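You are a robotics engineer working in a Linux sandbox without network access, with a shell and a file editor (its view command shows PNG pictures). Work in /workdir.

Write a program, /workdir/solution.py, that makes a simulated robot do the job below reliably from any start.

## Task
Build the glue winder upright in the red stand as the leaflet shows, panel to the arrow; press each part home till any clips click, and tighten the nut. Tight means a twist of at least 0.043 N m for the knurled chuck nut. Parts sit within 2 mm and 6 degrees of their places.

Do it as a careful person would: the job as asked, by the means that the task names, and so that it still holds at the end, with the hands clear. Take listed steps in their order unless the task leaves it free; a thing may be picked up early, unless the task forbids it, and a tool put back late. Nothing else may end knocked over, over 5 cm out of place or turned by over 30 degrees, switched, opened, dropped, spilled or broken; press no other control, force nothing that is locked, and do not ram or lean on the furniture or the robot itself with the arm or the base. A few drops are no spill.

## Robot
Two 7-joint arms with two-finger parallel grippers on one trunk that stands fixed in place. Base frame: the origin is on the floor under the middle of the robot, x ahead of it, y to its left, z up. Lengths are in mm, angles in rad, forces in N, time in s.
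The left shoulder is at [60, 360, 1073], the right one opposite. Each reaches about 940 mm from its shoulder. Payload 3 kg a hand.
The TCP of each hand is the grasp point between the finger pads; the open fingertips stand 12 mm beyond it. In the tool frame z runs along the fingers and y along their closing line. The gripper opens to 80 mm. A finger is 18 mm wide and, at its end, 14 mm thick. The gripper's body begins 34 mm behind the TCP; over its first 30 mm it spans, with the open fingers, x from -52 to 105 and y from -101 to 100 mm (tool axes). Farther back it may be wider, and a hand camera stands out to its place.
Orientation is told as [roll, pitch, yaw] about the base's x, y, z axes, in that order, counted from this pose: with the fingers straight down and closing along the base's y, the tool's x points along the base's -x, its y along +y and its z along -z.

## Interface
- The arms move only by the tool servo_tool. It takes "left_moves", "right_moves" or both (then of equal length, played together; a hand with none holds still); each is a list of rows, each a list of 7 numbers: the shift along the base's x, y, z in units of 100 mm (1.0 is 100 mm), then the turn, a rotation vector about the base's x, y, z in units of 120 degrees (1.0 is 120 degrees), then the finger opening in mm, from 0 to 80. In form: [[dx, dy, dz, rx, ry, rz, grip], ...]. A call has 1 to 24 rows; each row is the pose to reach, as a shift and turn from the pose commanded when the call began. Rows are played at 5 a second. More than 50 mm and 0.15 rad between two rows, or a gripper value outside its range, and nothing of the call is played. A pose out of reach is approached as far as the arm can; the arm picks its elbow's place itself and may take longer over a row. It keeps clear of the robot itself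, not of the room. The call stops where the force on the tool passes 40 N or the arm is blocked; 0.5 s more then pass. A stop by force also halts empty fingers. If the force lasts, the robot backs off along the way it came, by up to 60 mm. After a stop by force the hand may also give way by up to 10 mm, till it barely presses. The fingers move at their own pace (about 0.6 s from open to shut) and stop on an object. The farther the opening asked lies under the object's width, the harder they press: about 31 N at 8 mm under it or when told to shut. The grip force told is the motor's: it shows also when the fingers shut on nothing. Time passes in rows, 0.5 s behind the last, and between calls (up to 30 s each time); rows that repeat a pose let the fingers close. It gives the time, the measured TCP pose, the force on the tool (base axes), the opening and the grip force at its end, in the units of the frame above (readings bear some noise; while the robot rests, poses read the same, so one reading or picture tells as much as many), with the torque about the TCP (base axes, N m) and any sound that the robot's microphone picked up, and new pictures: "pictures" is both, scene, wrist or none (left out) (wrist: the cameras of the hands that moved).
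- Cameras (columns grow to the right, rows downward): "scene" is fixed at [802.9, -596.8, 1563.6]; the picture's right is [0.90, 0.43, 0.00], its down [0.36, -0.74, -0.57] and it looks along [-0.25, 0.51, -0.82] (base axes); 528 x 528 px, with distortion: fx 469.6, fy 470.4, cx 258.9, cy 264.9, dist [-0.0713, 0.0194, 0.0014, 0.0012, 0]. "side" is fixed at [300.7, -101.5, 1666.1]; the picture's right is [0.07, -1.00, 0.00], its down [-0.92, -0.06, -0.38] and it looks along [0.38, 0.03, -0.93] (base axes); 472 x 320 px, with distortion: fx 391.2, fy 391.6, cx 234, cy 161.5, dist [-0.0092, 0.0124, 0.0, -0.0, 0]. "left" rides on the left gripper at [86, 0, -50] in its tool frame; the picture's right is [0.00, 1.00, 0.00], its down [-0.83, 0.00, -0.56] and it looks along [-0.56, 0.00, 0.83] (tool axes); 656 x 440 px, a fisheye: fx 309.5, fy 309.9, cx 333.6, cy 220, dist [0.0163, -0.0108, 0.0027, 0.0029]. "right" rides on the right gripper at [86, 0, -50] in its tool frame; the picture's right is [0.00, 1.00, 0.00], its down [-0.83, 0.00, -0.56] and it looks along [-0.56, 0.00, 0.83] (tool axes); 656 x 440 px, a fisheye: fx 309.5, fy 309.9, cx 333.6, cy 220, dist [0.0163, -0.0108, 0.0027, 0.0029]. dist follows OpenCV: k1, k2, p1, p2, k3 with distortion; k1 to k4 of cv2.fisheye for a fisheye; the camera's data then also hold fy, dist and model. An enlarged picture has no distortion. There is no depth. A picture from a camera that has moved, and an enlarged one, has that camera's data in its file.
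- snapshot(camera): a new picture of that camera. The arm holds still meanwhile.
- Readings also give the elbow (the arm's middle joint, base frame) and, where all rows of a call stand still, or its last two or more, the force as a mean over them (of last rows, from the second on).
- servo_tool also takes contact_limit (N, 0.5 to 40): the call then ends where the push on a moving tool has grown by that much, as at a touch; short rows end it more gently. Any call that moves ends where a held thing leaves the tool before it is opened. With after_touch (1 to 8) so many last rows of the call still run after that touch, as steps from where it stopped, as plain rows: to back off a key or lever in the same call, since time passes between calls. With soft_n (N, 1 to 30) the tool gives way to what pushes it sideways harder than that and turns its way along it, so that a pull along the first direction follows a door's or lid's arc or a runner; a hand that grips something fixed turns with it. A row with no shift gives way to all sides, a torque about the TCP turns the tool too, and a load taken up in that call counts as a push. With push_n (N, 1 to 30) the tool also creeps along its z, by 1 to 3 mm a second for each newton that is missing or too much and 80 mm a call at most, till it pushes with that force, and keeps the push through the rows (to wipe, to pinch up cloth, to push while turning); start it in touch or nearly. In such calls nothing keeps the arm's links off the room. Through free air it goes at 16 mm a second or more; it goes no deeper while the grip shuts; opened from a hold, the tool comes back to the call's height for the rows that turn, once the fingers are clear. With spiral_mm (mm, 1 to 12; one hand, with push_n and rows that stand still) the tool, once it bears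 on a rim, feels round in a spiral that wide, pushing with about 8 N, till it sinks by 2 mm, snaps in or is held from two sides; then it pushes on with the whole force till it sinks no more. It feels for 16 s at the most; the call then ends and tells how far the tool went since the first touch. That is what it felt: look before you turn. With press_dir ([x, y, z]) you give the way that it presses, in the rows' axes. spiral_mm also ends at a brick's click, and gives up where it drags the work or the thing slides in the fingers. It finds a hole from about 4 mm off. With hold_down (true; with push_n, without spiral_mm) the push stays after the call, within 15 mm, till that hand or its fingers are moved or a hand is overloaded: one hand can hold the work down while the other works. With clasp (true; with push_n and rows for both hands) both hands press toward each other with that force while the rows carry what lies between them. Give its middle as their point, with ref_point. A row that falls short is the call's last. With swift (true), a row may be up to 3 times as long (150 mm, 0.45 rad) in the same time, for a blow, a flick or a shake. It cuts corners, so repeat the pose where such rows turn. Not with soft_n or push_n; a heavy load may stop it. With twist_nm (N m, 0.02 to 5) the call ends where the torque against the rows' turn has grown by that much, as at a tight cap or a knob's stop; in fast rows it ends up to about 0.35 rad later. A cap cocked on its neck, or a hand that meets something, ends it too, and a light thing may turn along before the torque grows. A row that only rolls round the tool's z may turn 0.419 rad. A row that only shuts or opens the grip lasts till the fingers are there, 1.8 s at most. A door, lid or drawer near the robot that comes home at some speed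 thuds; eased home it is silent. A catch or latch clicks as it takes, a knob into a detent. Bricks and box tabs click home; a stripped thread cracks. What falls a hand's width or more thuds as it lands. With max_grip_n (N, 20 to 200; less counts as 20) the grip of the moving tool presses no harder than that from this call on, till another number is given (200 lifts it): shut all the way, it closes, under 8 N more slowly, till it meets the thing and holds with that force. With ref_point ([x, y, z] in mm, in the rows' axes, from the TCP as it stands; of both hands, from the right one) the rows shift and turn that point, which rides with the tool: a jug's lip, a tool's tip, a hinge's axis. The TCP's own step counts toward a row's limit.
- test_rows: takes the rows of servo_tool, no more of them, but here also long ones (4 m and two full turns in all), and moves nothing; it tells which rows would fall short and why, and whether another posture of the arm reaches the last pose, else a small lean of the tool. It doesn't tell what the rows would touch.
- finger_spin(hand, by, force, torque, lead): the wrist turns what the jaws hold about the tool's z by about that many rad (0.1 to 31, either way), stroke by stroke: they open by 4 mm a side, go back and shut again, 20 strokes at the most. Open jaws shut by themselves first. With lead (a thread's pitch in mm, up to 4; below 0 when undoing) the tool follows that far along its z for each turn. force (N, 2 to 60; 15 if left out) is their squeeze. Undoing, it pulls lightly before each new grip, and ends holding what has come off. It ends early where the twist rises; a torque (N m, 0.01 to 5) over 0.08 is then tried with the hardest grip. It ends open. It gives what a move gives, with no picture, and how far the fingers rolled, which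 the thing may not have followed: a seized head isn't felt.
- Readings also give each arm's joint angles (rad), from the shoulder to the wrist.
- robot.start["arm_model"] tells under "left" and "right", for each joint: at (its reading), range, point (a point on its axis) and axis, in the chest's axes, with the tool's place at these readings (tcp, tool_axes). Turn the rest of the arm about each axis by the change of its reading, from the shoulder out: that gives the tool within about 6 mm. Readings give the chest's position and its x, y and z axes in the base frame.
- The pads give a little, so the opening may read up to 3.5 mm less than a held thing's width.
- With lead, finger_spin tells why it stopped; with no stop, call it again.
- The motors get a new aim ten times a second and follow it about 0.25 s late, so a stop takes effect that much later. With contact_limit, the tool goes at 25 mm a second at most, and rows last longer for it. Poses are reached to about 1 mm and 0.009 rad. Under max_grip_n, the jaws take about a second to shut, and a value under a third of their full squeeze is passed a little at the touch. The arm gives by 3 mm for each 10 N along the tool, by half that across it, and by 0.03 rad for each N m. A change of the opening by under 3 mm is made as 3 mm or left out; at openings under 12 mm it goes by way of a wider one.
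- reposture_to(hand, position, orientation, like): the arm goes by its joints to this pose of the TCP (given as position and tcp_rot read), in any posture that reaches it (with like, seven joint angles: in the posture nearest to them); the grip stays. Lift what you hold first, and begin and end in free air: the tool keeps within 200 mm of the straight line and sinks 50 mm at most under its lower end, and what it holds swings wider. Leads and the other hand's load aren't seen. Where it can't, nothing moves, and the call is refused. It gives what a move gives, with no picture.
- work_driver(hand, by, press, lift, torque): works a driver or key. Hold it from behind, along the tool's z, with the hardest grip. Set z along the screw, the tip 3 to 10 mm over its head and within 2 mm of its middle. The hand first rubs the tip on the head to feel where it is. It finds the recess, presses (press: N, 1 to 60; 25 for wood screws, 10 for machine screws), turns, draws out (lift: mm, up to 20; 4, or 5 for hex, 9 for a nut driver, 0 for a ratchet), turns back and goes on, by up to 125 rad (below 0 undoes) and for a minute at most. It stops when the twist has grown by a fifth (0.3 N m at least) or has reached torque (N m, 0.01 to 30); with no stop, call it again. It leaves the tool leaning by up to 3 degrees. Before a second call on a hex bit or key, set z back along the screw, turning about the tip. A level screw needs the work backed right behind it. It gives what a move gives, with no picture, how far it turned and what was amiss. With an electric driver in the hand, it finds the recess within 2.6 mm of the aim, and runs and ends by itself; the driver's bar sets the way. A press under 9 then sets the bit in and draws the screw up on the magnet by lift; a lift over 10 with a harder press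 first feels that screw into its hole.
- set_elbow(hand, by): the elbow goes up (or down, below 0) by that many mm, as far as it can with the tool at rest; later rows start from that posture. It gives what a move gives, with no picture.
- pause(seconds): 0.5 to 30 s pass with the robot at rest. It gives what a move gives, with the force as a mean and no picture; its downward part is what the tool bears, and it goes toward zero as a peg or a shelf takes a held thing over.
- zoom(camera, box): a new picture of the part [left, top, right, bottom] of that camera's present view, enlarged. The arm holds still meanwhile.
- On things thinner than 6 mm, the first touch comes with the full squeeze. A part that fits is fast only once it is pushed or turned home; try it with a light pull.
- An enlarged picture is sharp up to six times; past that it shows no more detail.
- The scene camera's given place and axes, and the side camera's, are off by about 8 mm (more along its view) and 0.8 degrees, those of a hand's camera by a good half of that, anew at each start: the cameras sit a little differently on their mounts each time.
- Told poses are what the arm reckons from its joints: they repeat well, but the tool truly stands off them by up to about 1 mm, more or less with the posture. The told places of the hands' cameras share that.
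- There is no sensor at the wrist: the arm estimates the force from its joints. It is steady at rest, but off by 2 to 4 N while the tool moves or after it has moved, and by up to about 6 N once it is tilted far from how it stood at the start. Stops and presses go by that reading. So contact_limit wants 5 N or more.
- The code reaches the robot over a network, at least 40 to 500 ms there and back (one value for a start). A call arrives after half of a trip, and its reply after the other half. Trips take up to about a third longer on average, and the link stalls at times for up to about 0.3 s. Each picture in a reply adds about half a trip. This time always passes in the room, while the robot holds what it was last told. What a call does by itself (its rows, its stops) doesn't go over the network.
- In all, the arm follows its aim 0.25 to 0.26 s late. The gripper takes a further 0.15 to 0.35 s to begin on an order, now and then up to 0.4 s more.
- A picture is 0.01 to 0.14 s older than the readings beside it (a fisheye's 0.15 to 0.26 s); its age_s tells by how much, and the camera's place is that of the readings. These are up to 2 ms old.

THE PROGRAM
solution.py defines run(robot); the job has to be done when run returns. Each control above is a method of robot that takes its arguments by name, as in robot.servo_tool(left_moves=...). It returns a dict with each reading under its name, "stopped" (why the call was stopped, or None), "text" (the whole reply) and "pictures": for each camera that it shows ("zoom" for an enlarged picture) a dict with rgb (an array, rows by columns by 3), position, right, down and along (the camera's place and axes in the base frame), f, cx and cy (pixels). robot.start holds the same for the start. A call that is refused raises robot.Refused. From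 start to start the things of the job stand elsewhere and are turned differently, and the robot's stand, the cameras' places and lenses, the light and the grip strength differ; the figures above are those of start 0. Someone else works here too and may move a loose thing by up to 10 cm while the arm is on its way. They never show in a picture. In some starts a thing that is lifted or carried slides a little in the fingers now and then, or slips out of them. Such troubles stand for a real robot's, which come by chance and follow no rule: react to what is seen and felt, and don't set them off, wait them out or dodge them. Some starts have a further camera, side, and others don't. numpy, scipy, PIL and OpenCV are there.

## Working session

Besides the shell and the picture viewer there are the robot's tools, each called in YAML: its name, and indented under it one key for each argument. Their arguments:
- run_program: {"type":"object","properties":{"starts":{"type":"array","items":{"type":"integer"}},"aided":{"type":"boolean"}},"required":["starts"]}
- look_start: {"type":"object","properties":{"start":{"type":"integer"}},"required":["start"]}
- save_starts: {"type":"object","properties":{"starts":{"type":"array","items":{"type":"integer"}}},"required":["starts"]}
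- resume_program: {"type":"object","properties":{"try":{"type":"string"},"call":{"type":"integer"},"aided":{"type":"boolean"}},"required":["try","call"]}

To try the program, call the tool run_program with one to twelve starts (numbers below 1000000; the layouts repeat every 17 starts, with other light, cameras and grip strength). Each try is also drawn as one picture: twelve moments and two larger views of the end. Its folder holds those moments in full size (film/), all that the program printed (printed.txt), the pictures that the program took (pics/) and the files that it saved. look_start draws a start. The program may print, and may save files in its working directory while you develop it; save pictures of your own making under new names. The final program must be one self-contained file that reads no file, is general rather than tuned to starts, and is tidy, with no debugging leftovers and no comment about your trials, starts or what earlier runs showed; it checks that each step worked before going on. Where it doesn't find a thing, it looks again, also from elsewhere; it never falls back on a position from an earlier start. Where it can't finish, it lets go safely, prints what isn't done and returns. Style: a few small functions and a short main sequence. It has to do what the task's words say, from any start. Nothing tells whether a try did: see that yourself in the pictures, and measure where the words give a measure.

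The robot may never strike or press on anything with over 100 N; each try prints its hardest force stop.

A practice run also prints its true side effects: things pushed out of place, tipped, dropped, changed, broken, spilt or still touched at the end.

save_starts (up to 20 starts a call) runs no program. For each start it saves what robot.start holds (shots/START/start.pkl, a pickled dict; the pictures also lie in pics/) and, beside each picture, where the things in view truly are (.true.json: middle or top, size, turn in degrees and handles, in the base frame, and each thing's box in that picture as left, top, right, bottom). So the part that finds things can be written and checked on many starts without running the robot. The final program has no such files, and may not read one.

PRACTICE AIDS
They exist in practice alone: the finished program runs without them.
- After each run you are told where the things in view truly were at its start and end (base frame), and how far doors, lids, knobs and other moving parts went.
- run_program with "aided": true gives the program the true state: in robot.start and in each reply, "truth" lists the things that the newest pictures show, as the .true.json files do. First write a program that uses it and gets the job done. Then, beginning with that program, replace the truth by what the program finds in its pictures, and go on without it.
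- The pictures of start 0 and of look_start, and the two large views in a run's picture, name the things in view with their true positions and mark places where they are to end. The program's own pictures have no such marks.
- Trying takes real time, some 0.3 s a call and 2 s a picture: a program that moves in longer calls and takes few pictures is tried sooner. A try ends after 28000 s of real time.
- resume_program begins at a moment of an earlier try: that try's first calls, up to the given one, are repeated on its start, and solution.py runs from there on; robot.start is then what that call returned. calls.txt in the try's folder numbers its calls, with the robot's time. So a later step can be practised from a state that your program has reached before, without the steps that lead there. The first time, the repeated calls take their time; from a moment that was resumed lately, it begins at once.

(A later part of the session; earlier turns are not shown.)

View /workdir/pics/scenes0.png

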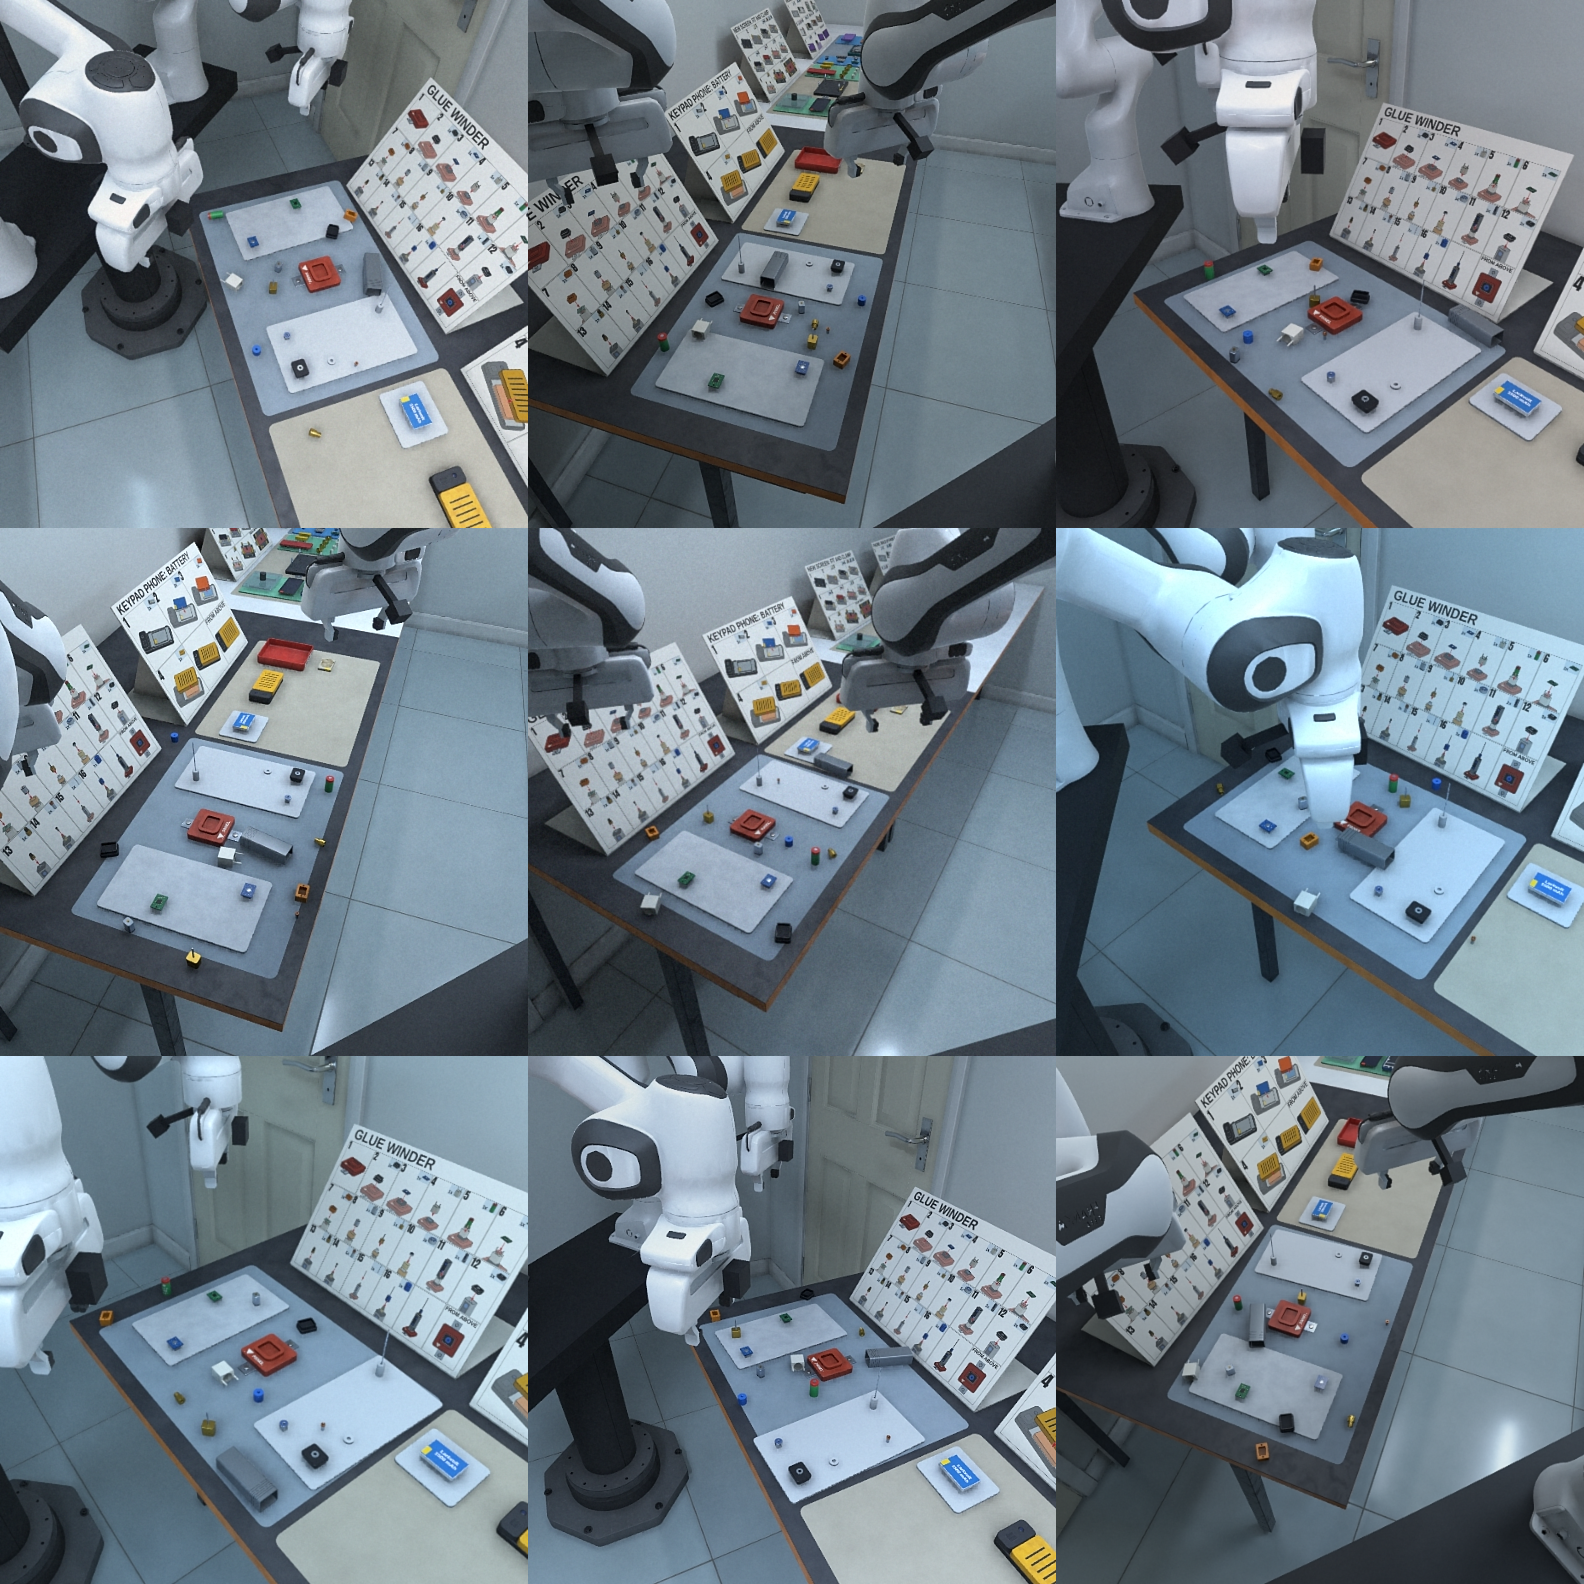

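View /workdir/pics/scenes1.png

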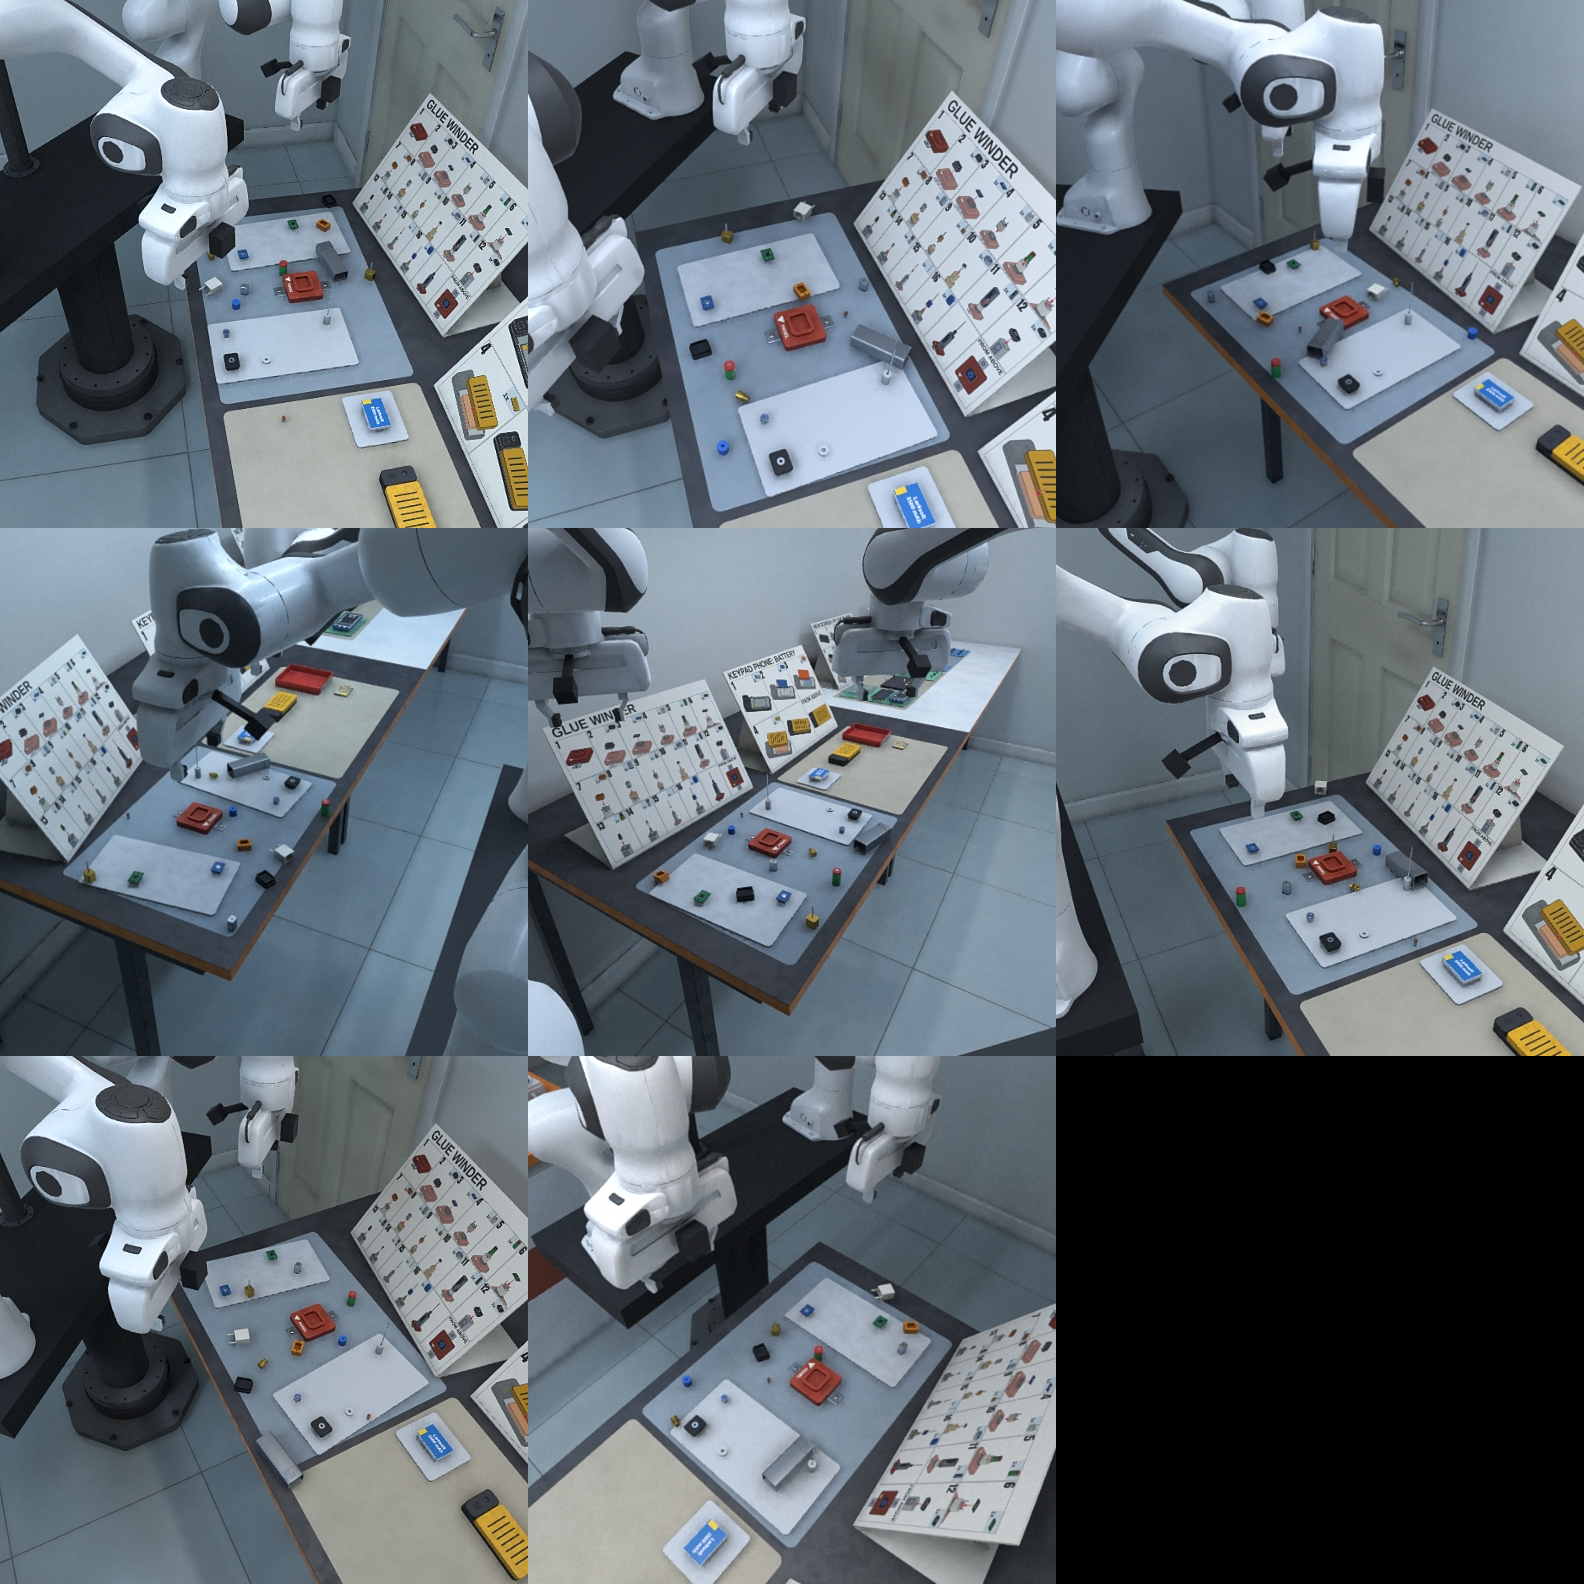

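```bash
mkdir -p /workdir/dev; cd /workdir; cat > solution.py <<'E'
import numpy as np, cv2
def run(robot):
    r=robot.zoom(camera='scene',box=[270,95,528,320])
    print({k:(v if k!='rgb' else v.shape) for k,v in r['pictures']['zoom'].items()})
    print(r['text'])
    for i in range(3):
        for j in range(2):
            r=robot.zoom(camera='scene',box=[275+i*80,100+j*90+i*15,275+i*80+100,100+j*90+100+i*15])
    r=robot.zoom(camera='left',box=[200,100,400,300])
    print({k:(v if k!='rgb' else v.shape) for k,v in r['pictures']['zoom'].items()})
    r=robot.zoom(camera='left',box=[200,100,500,200])
    print({k:(v if k!='rgb' else v.shape) for k,v in r['pictures']['zoom'].items()})
    r=robot.zoom(camera='left',box=[300,200,340,240])
    print({k:(v if k!='rgb' else v.shape) for k,v in r['pictures']['zoom'].items()})
    print(r['text'])
    print(r.keys())
    print(robot.start.get('truth'))
E
```

```text
(no output)
```

run_program:
  starts: [2]
  aided: true

```text
start 2: the program crashed; ended at 2 s after 6 calls; force stops 0; side effects: none; picture: runs/003_start2/film.png
truly, at the start (base frame, mm): tail piece middle [637.0, -8.0, 749.0], turned -12.0 degrees; blue contact board middle [410.0, -75.0, 754.0], turned -46.0 degrees; round cell middle [348.0, 51.0, 757.0], turned -119.0 degrees; green control board middle [453.0, 65.0, 754.0], turned -46.0 degrees; drive motor middle [444.0, -184.0, 751.0], turned 72.0 degrees; gearbox middle [557.0, -29.0, 761.0], turned -1.0 degrees; ball bearing middle [595.0, -225.0, 755.0], turned -45.0 degrees; collet middle [580.0, -122.0, 746.0], turned 132.0 degrees; winding rod middle [733.0, -88.0, 792.0], turned -45.0 degrees; cell sleeve middle [524.0, -132.0, 750.0], turned -30.0 degrees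; motor mount middle [550.0, 93.0, 752.0], turned 77.0 degrees; tool housing middle [827.0, -85.0, 753.0], turned 39.0 degrees; nose piece middle [645.0, -274.0, 756.0], turned -45.0 degrees; chuck body middle [518.0, -258.0, 746.0], turned -143.0 degrees; knurled chuck nut middle [457.0, -136.0, 748.0], turned 91.0 degrees; grey parts board middle [456.0, 19.0, 746.0], turned -46.0 degrees
truly, at the end (base frame, mm): tail piece middle [637.0, -8.0, 749.0], turned -12.0 degrees; blue contact board middle [410.0, -75.0, 754.0], turned -46.0 degrees; round cell middle [348.0, 51.0, 757.0], turned -119.0 degrees; green control board middle [453.0, 65.0, 754.0], turned -46.0 degrees; drive motor middle [444.0, -184.0, 751.0], turned 72.0 degrees; gearbox middle [557.0, -29.0, 761.0], turned -1.0 degrees; ball bearing middle [595.0, -225.0, 755.0], turned -45.0 degrees; collet middle [580.0, -122.0, 746.0], turned 132.0 degrees; winding rod middle [733.0, -88.0, 792.0], turned -45.0 degrees; cell sleeve middle [524.0, -132.0, 750.0], turned -30.0 degrees; motor mount middle [550.0, 93.0, 752.0], turned 77.0 degrees; tool housing middle [827.0, -85.0, 753.0], turned 39.0 degrees; nose piece middle [645.0, -274.0, 756.0], turned -45.0 degrees; chuck body middle [518.0, -258.0, 746.0], turned -143.0 degrees; knurled chuck nut middle [457.0, -136.0, 748.0], turned 91.0 degrees; grey parts board middle [456.0, 19.0, 746.0], turned -46.0 degrees
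{'position': array([ 615. , -835.8, 1312.5]), 'right': array([0.9973, 0.0737, 0.    ]), 'down': array([ 0.0374, -0.506 , -0.8617]), 'along': array([-0.0635,  0.8594, -0.5073]), 'f': 1115.8, 'cx': -22.3, 'cy': 382.1, 'age_s': 0.02, 'rgb': (528, 528, 3)}
2.00 times; it has an f, cx and cy of its own
Traceback (most recent call last):
  File "solution.py", line 8, in run
    r=robot.zoom(camera='scene',box=[275+i*80,100+j*90+i*15,275+i*80+100,100+j*90+100+i*15])
Refused: 535 is not a number from 0 to 528
```

```bash
cd /workdir; ls -R runs/003_start2; cat runs/003_start2/calls.txt
```

```text
runs/003_start2:
calls.txt
film
film.png
pics
printed.txt
solution.py

runs/003_start2/film:
00_0s.png
01_0s.png
02_0s.png
03_0s.png
04_0s.png
05_0s.png
06_2s.png
07_2s.png
08_2s.png
09_2s.png
10_2s.png
11_2s.png

runs/003_start2/pics:
000_left.json
000_left.png
000_right.json
000_right.png
000_scene.json
000_scene.png
000_side.json
000_side.png
001_zoom.json
001_zoom.png
002_zoom.json
002_zoom.png
003_zoom.json
003_zoom.png
004_zoom.json
004_zoom.png
005_zoom.json
005_zoom.png
1 0.1 s zoom
2 0.4 s zoom
3 0.7 s zoom
4 1.0 s zoom
5 1.3 s zoom
```

View /workdir/runs/003_start2/pics/001_zoom.png

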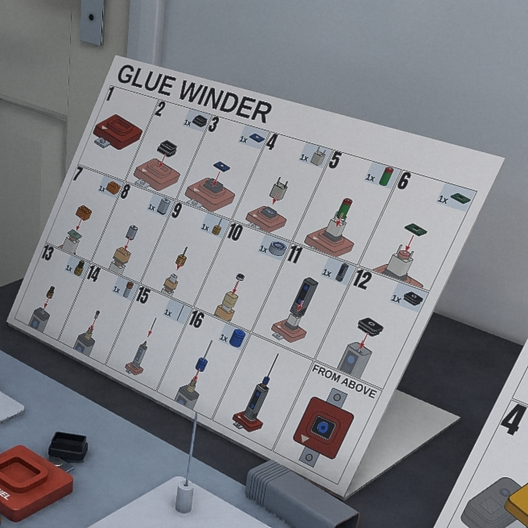

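View /workdir/runs/003_start2/pics/002_zoom.png

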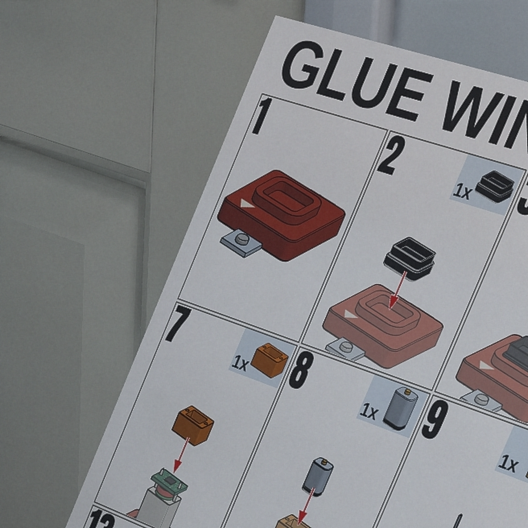

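```bash
cd /workdir; cat > dev/base0.py <<'E'
import numpy as np, cv2, pickle, os, json
from scipy.spatial.transform import Rotation as Rot
np.set_printoptions(precision=2, suppress=True, linewidth=160)
R0=np.diag([-1.,1,-1])
def rz(a): return Rot.from_euler('z',a,degrees=True).as_matrix()
def rx(a): return Rot.from_euler('x',a,degrees=True).as_matrix()
def ry(a): return Rot.from_euler('y',a,degrees=True).as_matrix()
def unit(v): v=np.asarray(v,float); return v/np.linalg.norm(v)
class Arm:
    def __init__(s,robot,side):
        s.r=robot; s.side=side; s.take(robot.start); s.p=s.mp.copy(); s.R=s.mR.copy(); s.g=min(80.,s.w)
    def take(s,o):
        s.o=o; s.mp=np.array(o[s.side+'_position'],float); s.mR=Rot.from_euler('xyz',o[s.side+'_tcp_rot']).as_matrix()@R0
        s.w=o[s.side+'_gripper_width']; s.f=np.array(o[s.side+'_contact_force']); s.q=np.array(o[s.side+'_joint angles'])
    def rows(s,p,R,g,step,rstep):
        d=p-s.p; rv=Rot.from_matrix(R@s.R.T).as_rotvec()
        n=max(1,int(np.ceil(max(np.linalg.norm(d)/step,np.linalg.norm(rv)/rstep))))
        return [[*(d*k/n/100),*(rv*k/n/(2*np.pi/3)),g] for k in range(1,n+1)]
    def move(s,p=None,R=None,g=None,step=40,rstep=0.14,hold=0,**kw):
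        p=s.p if p is None else np.array(p,float); R=s.R if R is None else R; g=s.g if g is None else g
        while True:
            rows=s.rows(p,R,g,step,rstep); last=len(rows)+hold<=24
            rows=rows+[rows[-1]]*hold if last else rows[:20]
            o=s.r.servo_tool(**{s.side+'_moves':[[float(x) for x in r] for r in rows]},**kw)
            s.take(o); s.g=g
            if o['stopped']:
                print('STOP',o['stopped']); s.p=s.mp.copy(); s.R=s.mR.copy(); return o
            s.p=s.p+np.array(rows[-1][:3])*100; s.R=Rot.from_rotvec(np.array(rows[-1][3:6])*2*np.pi/3).as_matrix()@s.R
            if last: return o
CAMP=np.array([86.,0,-50]); CAMR=np.array([[0,1,0],[-0.8275,0,-0.5615],[-0.5615,0,0.8275]]).T
def cam_pose_for(target,dist,az,el):
    """tool pose for camera looking at target along azimuth az, el degrees below horizontal"""
    along=rz(az)@np.array([np.cos(np.radians(el)),0,-np.sin(np.radians(el))]); right=rz(az)@np.array([0,1.,0])
    down=np.cross(along,right); Rc=np.c_[right,down,along]; R=Rc@CAMR.T; R=Rot.from_matrix(R).as_matrix()
    return np.array(target)-along*dist-R@CAMP,R
def project(c,P):
    P=np.atleast_2d(P)-c['position']; x,y,z=P@c['right'],P@c['down'],P@c['along']
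    if c.get('model')=='fisheye':
        r=np.hypot(x,y)+1e-9; t=np.arctan2(r,z); k=c['dist']; td=t*(1+k[0]*t**2+k[1]*t**4+k[2]*t**6+k[3]*t**8)
        return np.c_[c['cx']+c['f']*td*x/r,c['cy']+c['fy']*td*y/r]
    x,y=x/z,y/z
    if c.get('model')=='radial':
        k1,k2,p1,p2,k3=c['dist']; r2=x*x+y*y; m=1+k1*r2+k2*r2*r2+k3*r2**3
        x,y=x*m+2*p1*x*y+p2*(r2+2*x*x),y*m+p1*(r2+2*y*y)+2*p2*x*y
    return np.c_[c['cx']+c['f']*x,c['cy']+c.get('fy',c['f'])*y]
def truth(o): 
    t=o.get('truth'); t=t['things'] if isinstance(t,dict) else t
    return {x['name']:x for x in t}
E
cat > dev/mk.sh <<'E'
#!/bin/bash
cat "$@" > /workdir/solution.py
E
chmod +x dev/mk.sh
cat > dev/e1.py <<'E'
def run(robot):
    print(os.getcwd(), os.listdir('.'))
    print(robot.start['truth'])
    L=Arm(robot,'left')
    n=np.array([0.656,0.755,0]); w=np.array([0.755,-0.656,0])
    c=np.array([843,135,873.])
    for off in (-110,0,110):
        p,R=cam_pose_for(c+w*off-n*20,230,49,35)
        o=L.move(p,R,pictures='wrist'); print(o['text'])
        for box in ([228,20,428,220],[228,220,428,420]):
            r=robot.zoom(camera='left',box=box)
            print({k:(v if k!='rgb' else v.shape) for k,v in r['pictures']['zoom'].items()},r['text'])
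    r=robot.zoom(camera='left',box=[200,100,500,200])
    print({k:(v if k!='rgb' else v.shape) for k,v in r['pictures']['zoom'].items()})
    r=robot.zoom(camera='left',box=[300,200,340,240])
    print({k:(v if k!='rgb' else v.shape) for k,v in r['pictures']['zoom'].items()})
    print(r['text'])
    r=robot.zoom(camera='left',box=[0,0,656,440])
    print({k:(v if k!='rgb' else v.shape) for k,v in r['pictures']['zoom'].items()})
    print(r['text'])
    print(r.keys())
E
dev/mk.sh dev/base0.py dev/e1.py
```

```text
(no output)
```

run_program:
  starts: [0]
  aided: true

```text
start 0: the program ran to its end; ended at 8 s after 12 calls; force stops 0; side effects: none; picture: runs/004_start0/film.png
truly, at the start (base frame, mm): tail piece middle [647.0, 50.0, 752.0], turned -79.0 degrees; blue contact board middle [506.0, -57.0, 754.0], turned -43.0 degrees; round cell middle [392.0, -25.0, 748.0], turned -52.0 degrees; green control board middle [541.0, 85.0, 754.0], turned -43.0 degrees; drive motor middle [582.0, -88.0, 751.0], turned -93.0 degrees; gearbox middle [595.0, -139.0, 761.0], turned -68.0 degrees; ball bearing middle [666.0, -225.0, 755.0], turned -45.0 degrees; winding rod middle [804.0, -88.0, 792.0], turned -45.0 degrees; cell sleeve middle [511.0, -163.0, 750.0], turned -99.0 degrees; motor mount middle [666.0, 112.0, 751.0], turned 6.0 degrees; tool housing middle [763.0, -18.0, 756.0], turned -158.0 degrees; nose piece middle [716.0, -274.0, 756.0], turned -45.0 degrees; chuck body middle [786.0, -365.0, 746.0], turned 10.0 degrees; knurled chuck nut middle [628.0, -275.0, 748.0], turned -78.0 degrees; grey parts board middle [547.0, 39.0, 746.0], turned -43.0 degrees; leaflet middle [843.0, 135.0, 873.0], turned -41.0 degrees
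truly, at the end (base frame, mm): tail piece middle [647.0, 50.0, 752.0], turned -79.0 degrees; blue contact board middle [506.0, -57.0, 754.0], turned -43.0 degrees; round cell middle [392.0, -25.0, 748.0], turned -52.0 degrees; green control board middle [541.0, 85.0, 754.0], turned -43.0 degrees; drive motor middle [582.0, -88.0, 751.0], turned -93.0 degrees; gearbox middle [595.0, -139.0, 761.0], turned -68.0 degrees; ball bearing middle [666.0, -225.0, 755.0], turned -45.0 degrees; winding rod middle [804.0, -88.0, 792.0], turned -45.0 degrees; cell sleeve middle [511.0, -163.0, 750.0], turned -99.0 degrees; motor mount middle [666.0, 112.0, 751.0], turned 6.0 degrees; tool housing middle [763.0, -18.0, 756.0], turned -158.0 degrees; nose piece middle [716.0, -274.0, 756.0], turned -45.0 degrees; chuck body middle [786.0, -365.0, 746.0], turned 10.0 degrees; knurled chuck nut middle [628.0, -275.0, 748.0], turned -78.0 degrees; leaflet middle [843.0, 135.0, 873.0], turned -41.0 degrees; grey parts board middle [760.0, -180.0, 754.0], turned -45.0 degrees
4,  0.62, -0.57]), 'f': 836.7, 'cx': 347.9, 'cy': -0.2, 'age_s': 0.211, 'rgb': (656, 656, 3)} 2.70 times; it has an f, cx and cy of its own
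t: 6.9
left_position: [804.7, 22.7, 988.7]
left_tcp_rot: [0.0, -0.365, 0.859]
left_contact_force: [-0.3, 1.2, -1.8]
left_ft_torque: [-0.04, -0.02, -0.06]
left_gripper_width: 80.2
left_finger_force: 0.1
left_joint angles: [0.52, 1.155, -0.04, 0.496, -0.323, 1.421, 1.401]
left_elbow: [341.2, 202.9, 1125.2]
left hand out of reach, approached as far as the arm can: row 2 (row 2: the arm is stretched; short by 28.0 mm and 0.0 rad)
right_position: [466.0, -272.3, 999.5]
right_tcp_rot: [0.0, 0.0, 0.002]
right_contact_force: [-0.5, 0.6, 1.2]
right_ft_torque: [-0.14, -0.01, -0.03]
right_gripper_width: 80.2
right_finger_force: 0.0
right_joint angles: [0.098, -0.302, 0.115, 2.595, 0.045, 0.846, 0.176]
right_elbow: [43.0, -352.0, 1399.0]
left joints allow a turn about the tool's z of: [5.061, -0.698]
chest position: [-0.0, -0.1, 1072.9]
chest axes: [[1.0, 0.0, 0.0], [0.0, 1.0, 0.0], [0.0, 0.0, 1.0]]
{'position': array([ 740.3,  -52.4, 1005.6]), 'right': array([-0.76,  0.65,  0.  ]), 'down': array([0.37, 0.43, 0.82]), 'along': array([ 0.54,  0.62, -0.57]), 'f': 836.7, 'cx': 347.9, 'cy': 655.8, 'age_s': 0.209, 'rgb': (656, 656, 3)} 2.70 times; it has an f, cx and cy of its own
{'position': array([ 740.3,  -52.5, 1005.7]), 'right': array([-0.76,  0.65,  0.  ]), 'down': array([0.37, 0.43, 0.82]), 'along': array([ 0.54,  0.62, -0.57]), 'f': 836.7, 'cx': 347.9, 'cy': -0.2, 'age_s': 0.183, 'rgb': (656, 656, 3)} 2.70 times; it has an f, cx and cy of its own
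{'position': array([ 740.3,  -52.5, 1005.6]), 'right': array([-0.76,  0.65,  0.  ]), 'down': array([0.37, 0.43, 0.82]), 'along': array([ 0.54,  0.62, -0.57]), 'f': 589.2, 'cx': 285.5, 'cy': 480.2, 'age_s': 0.213, 'rgb': (656, 656, 3)}
{'position': array([ 740.3,  -52.5, 1005.6]), 'right': array([-0.76,  0.65,  0.  ]), 'down': array([0.37, 0.43, 0.82]), 'along': array([ 0.54,  0.62, -0.57]), 'f': 2447.2, 'cx': 436.1, 'cy': 327.8, 'age_s': 0.21, 'rgb': (656, 656, 3)}
7.91 times; it has an f, cx and cy of its own
{'position': array([ 740.3,  -52.5, 1005.6]), 'right': array([-0.76,  0.65,  0.  ]), 'down': array([0.37, 0.43, 0.82]), 'along': array([ 0.54,  0.62, -0.57]), 'f': 152.9, 'cx': 327.8, 'cy': 327.8, 'age_s': 0.207, 'rgb': (656, 656, 3)}
0.49 times; it has an f, cx and cy of its own
dict_keys(['stopped', 'text', '0.49 times; it has an f, cx and cy of its own', 'truth', 'pictures'])
```

```bash
cd /workdir; head -c 2500 runs/004_start0/printed.txt; ls runs/004_start0/pics; cat > dev/mont.py <<'E'
import sys
from PIL import Image, ImageDraw
out,cols,size=sys.argv[1],int(sys.argv[2]),int(sys.argv[3]); fs=sys.argv[4:]
ims=[Image.open(f).convert('RGB') for f in fs]
ims=[i.resize((size,int(size*i.size[1]/i.size[0])),Image.LANCZOS) for i in ims]
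h=max(i.size[1] for i in ims); rows=(len(ims)+cols-1)//cols
W=Image.new('RGB',(cols*size,rows*h))
for k,(i,f) in enumerate(zip(ims,fs)):
    ImageDraw.Draw(i).text((3,3),f.split('/')[-1][:-4],fill=(255,255,0)); W.paste(i,((k%cols)*size,(k//cols)*h))
W.save(out)
E
python3 dev/mont.py pics/m.png 3 520 runs/004_start0/pics/00[1-9]_*.png
```

```text
/workdir/runs/004_start0 ['.link', 'solution.py', 'printed.txt', 'pics']
[{'name': 'tail piece', 'centre': [647.0, 50.0, 752.0], 'size': [32.0, 26.0, 14.0], 'yaw': -79.0, 'tilt': 0, 'foot_top_z': [745.0, 759.0]}, {'name': 'blue contact board', 'centre': [506.0, -57.0, 754.0], 'size': [25.0, 19.0, 3.0], 'yaw': -43.0, 'tilt': 0, 'foot_top_z': [753.0, 756.0]}, {'name': 'round cell', 'centre': [392.0, -25.0, 748.0], 'size': [16.0, 16.0, 34.0], 'yaw': -52.0, 'tilt': 90, 'foot_top_z': [738.0, 758.0]}, {'name': 'green control board', 'centre': [541.0, 85.0, 754.0], 'size': [27.0, 19.0, 3.0], 'yaw': -43.0, 'tilt': 0, 'foot_top_z': [753.0, 756.0]}, {'name': 'drive motor', 'centre': [582.0, -88.0, 751.0], 'size': [15.0, 12.0, 23.0], 'yaw': -93.0, 'tilt': 0, 'foot_top_z': [740.0, 763.0]}, {'name': 'gearbox', 'centre': [595.0, -139.0, 761.0], 'size': [19.0, 15.0, 43.0], 'yaw': -68.0, 'tilt': 0, 'foot_top_z': [740.0, 783.0]}, {'name': 'ball bearing', 'centre': [666.0, -225.0, 755.0], 'size': [13.0, 13.0, 5.0], 'yaw': -45.0, 'tilt': 0, 'foot_top_z': [753.0, 758.0]}, {'name': 'winding rod', 'centre': [804.0, -88.0, 792.0], 'size': [2.0, 2.0, 94.0], 'yaw': -45.0, 'tilt': 1, 'foot_top_z': [745.0, 839.0]}, {'name': 'cell sleeve', 'centre': [511.0, -163.0, 750.0], 'size': [25.0, 19.0, 42.0], 'yaw': -99.0, 'tilt': 90, 'foot_top_z': [740.0, 759.0]}, {'name': 'motor mount', 'centre': [666.0, 112.0, 751.0], 'size': [27.0, 19.0, 14.0], 'yaw': 6.0, 'tilt':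 15, 'foot_top_z': [740.0, 762.0]}, {'name': 'tool housing', 'centre': [763.0, -18.0, 756.0], 'size': [32.0, 26.0, 90.0], 'yaw': -158.0, 'tilt': 93, 'foot_top_z': [740.0, 771.0]}, {'name': 'nose piece', 'centre': [716.0, -274.0, 756.0], 'size': [32.0, 26.0, 11.0], 'yaw': -45.0, 'tilt': 0, 'foot_top_z': [750.0, 761.0]}, {'name': 'chuck body', 'centre': [786.0, -365.0, 746.0], 'size': [13.0, 13.0, 19.0], 'yaw': 10.0, 'tilt': 102, 'foot_top_z': [738.0, 755.0]}, {'name': 'knurled chuck nut', 'centre': [628.0, -275.0, 748.0], 'size': [16.0, 16.0, 16.0], 'yaw': -78.0, 'tilt': 0, 'foot_top_z': [740.0, 756.0]}, {'name': 'grey parts board', 'centre': [547.0, 39.0, 746.0], 'size': [140.0, 260.0, 13.0], 'yaw': -43.0, 'tilt': 0, 'foot_top_z': [740.0, 753.0]}, {'name': 'leaflet', 'centre': [843.0, 135.0, 873.0], 'size': [420.0, 193.0, 265.0], 'yaw': -41.0, 'tilt': 0, 'foot_top_z': [740.0, 1005.0]}]
t: 2.0
left_position: [687.4, 123.6, 988.5]
left_tcp_rot: [0.004, -0.365, 0.855]
left_contact_force: [-0.6, 1.5, -1.5]
left_ft_torque: [-0.07, -0.000_left.json
000_left.png
000_right.json
000_right.png
000_scene.json
000_scene.png
000_side.json
000_side.png
001_left.json
001_left.png
002_zoom.json
002_zoom.png
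003_zoom.json
003_zoom.png
004_left.json
004_left.png
005_zoom.json
005_zoom.png
006_zoom.json
006_zoom.png
007_left.json
007_left.png
009_zoom.json
009_zoom.png
010_zoom.json
010_zoom.png
011_zoom.json
011_zoom.png
012_zoom.json
012_zoom.png
013_zoom.json
013_zoom.png
```

View /workdir/pics/m.png

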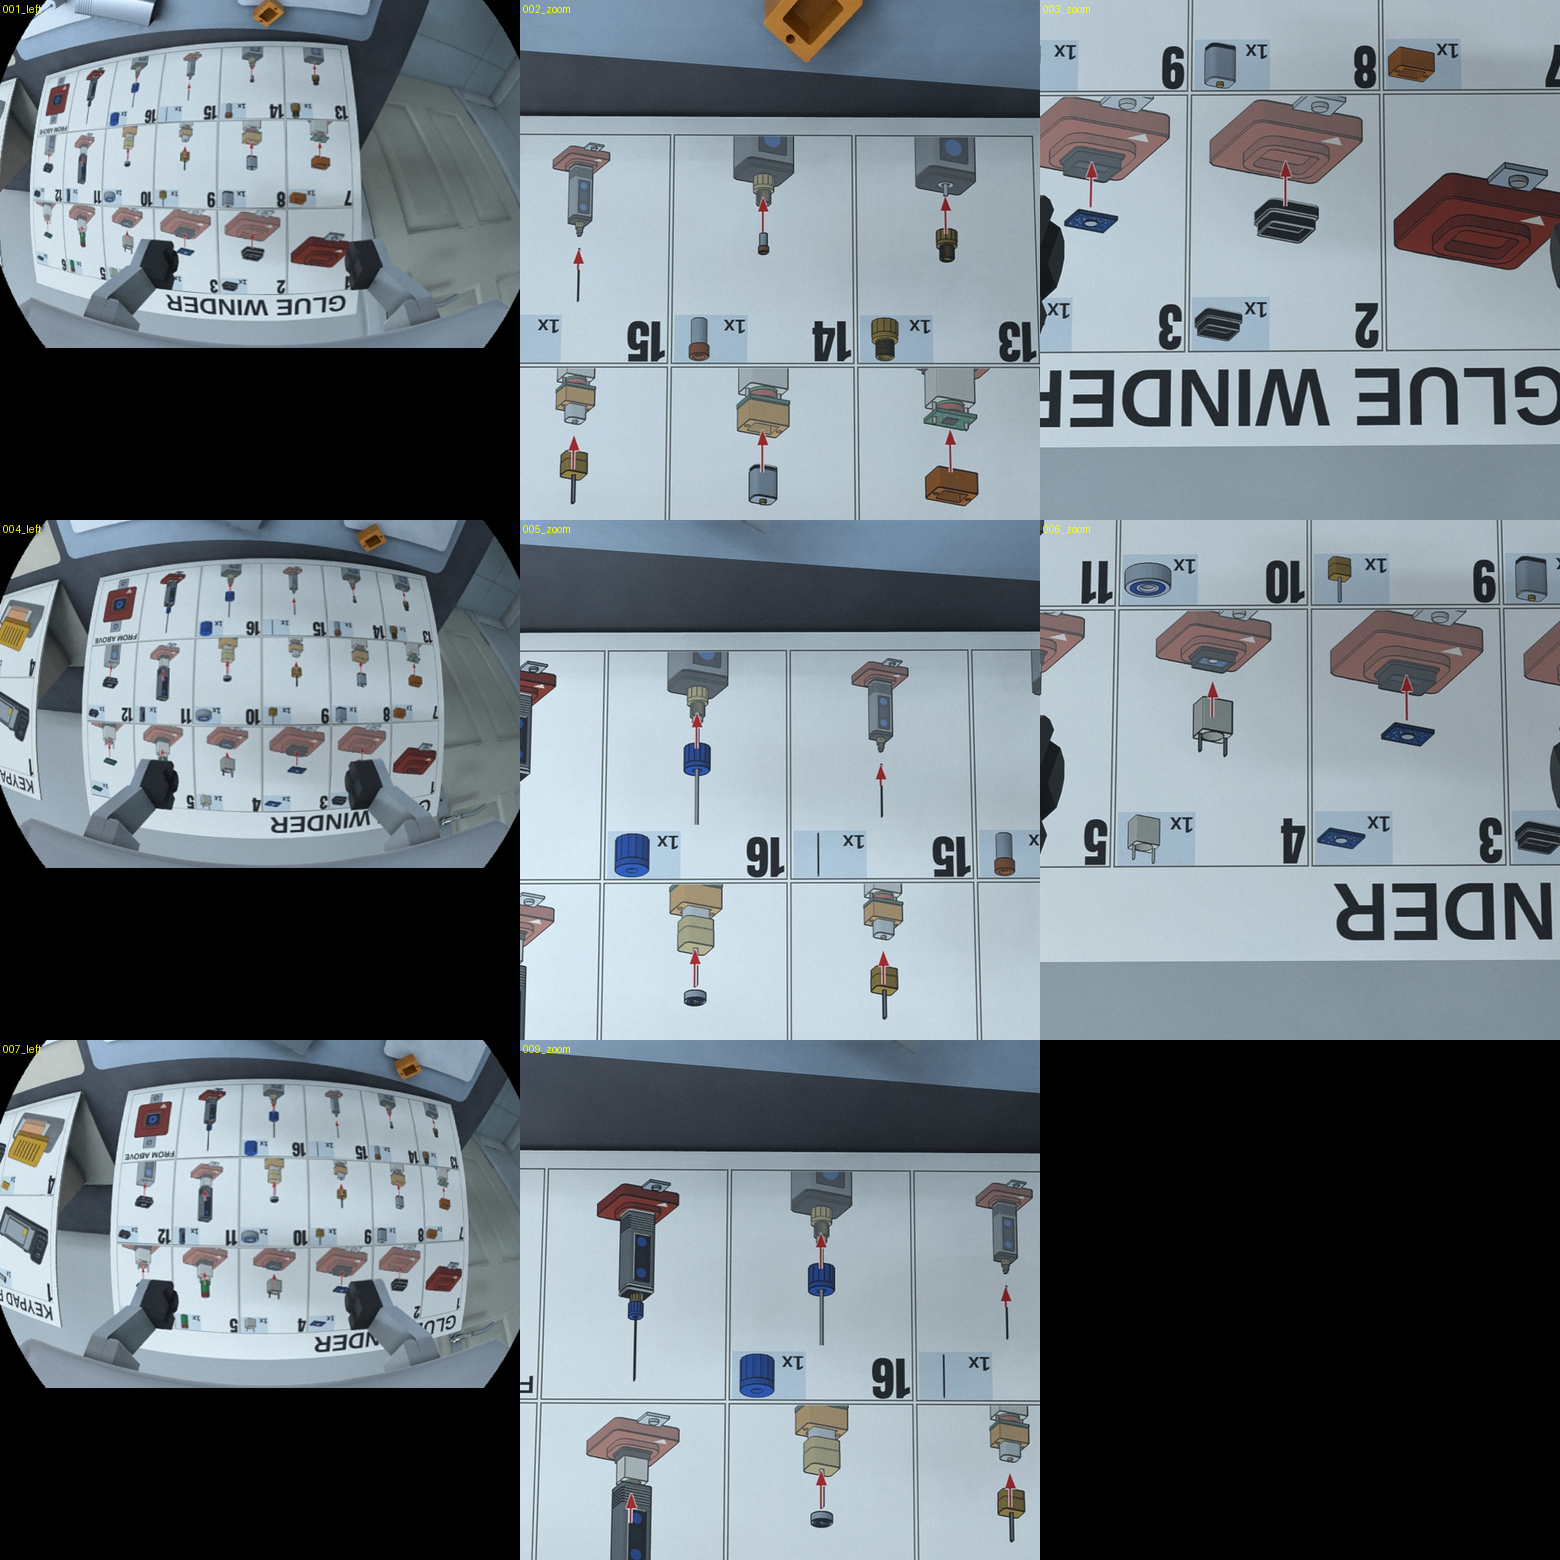

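```bash
cd /workdir; cat > dev/e1.py <<'E'
def run(robot):
    L=Arm(robot,'left')
    n=np.array([0.656,0.755,0]); w=np.array([0.755,-0.656,0])
    c=np.array([843,135,873.])
    p,R=cam_pose_for(c-n*20,230,49,35)
    o=L.move(p,R,pictures='wrist')
    S={7:(522,200),8:(462,200),9:(376,202),10:(288,202),11:(205,200),12:(138,200),13:(508,108),14:(447,102),15:(372,100),16:(292,100),17:(218,100),18:(153,105)}
    for k,(x,y) in S.items():
        r=robot.zoom(camera='left',box=[x-52,y-52,x+52,y+52])
        cv2.imwrite(f'panel{k:02d}.png',r['pictures']['zoom']['rgb'][::-1,::-1,::-1])
    up=n*np.cos(np.radians(54))+np.array([0,0,1])*np.sin(np.radians(54))
    o=L.move(p+up*50+np.array([0,0,25]),R,pictures='wrist')
    S={1:(510,200),2:(452,200),3:(372,202),4:(290,202),5:(212,200),6:(148,200)}
    for k,(x,y) in S.items():
        r=robot.zoom(camera='left',box=[x-52,y-52,x+52,y+52])
        cv2.imwrite(f'panel{k:02d}.png',r['pictures']['zoom']['rgb'][::-1,::-1,::-1])
E
dev/mk.sh dev/base0.py dev/e1.py
```

```text
(no output)
```

run_program:
  starts: [0]

```text
start 0: the program ran to its end; ended at 6 s after 20 calls; force stops 0; side effects: none; picture: runs/005_start0/film.png
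truly, at the start (base frame, mm): tail piece middle [647.0, 50.0, 752.0], turned -79.0 degrees; blue contact board middle [506.0, -57.0, 754.0], turned -43.0 degrees; round cell middle [392.0, -25.0, 748.0], turned -52.0 degrees; green control board middle [541.0, 85.0, 754.0], turned -43.0 degrees; drive motor middle [582.0, -88.0, 751.0], turned -93.0 degrees; gearbox middle [595.0, -139.0, 761.0], turned -68.0 degrees; ball bearing middle [666.0, -225.0, 755.0], turned -45.0 degrees; winding rod middle [804.0, -88.0, 792.0], turned -45.0 degrees; cell sleeve middle [511.0, -163.0, 750.0], turned -99.0 degrees; motor mount middle [666.0, 112.0, 751.0], turned 6.0 degrees; tool housing middle [763.0, -18.0, 756.0], turned -158.0 degrees; nose piece middle [716.0, -274.0, 756.0], turned -45.0 degrees; chuck body middle [786.0, -365.0, 746.0], turned 10.0 degrees; knurled chuck nut middle [628.0, -275.0, 748.0], turned -78.0 degrees; grey parts board middle [547.0, 39.0, 746.0], turned -43.0 degrees; leaflet middle [843.0, 135.0, 873.0], turned -41.0 degrees
truly, at the end (base frame, mm): tail piece middle [647.0, 50.0, 752.0], turned -79.0 degrees; blue contact board middle [506.0, -57.0, 754.0], turned -43.0 degrees; round cell middle [392.0, -25.0, 748.0], turned -52.0 degrees; green control board middle [541.0, 85.0, 754.0], turned -43.0 degrees; drive motor middle [582.0, -88.0, 751.0], turned -93.0 degrees; gearbox middle [595.0, -139.0, 761.0], turned -68.0 degrees; ball bearing middle [666.0, -225.0, 755.0], turned -45.0 degrees; winding rod middle [804.0, -88.0, 792.0], turned -45.0 degrees; cell sleeve middle [511.0, -163.0, 750.0], turned -99.0 degrees; motor mount middle [666.0, 112.0, 751.0], turned 6.0 degrees; tool housing middle [763.0, -18.0, 756.0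], turned -158.0 degrees; nose piece middle [716.0, -274.0, 756.0], turned -45.0 degrees; chuck body middle [786.0, -365.0, 746.0], turned 10.0 degrees; knurled chuck nut middle [628.0, -275.0, 748.0], turned -78.0 degrees; leaflet middle [843.0, 135.0, 873.0], turned -41.0 degrees; grey parts board middle [547.0, 39.0, 746.0], turned -43.0 degrees
```

```bash
cd /workdir; python3 dev/mont.py pics/m.png 3 560 runs/005_start0/panel0[1-9].png;  python3 dev/mont.py pics/m2.png 3 560 runs/005_start0/panel1*.png
```

```text
(no output)
```

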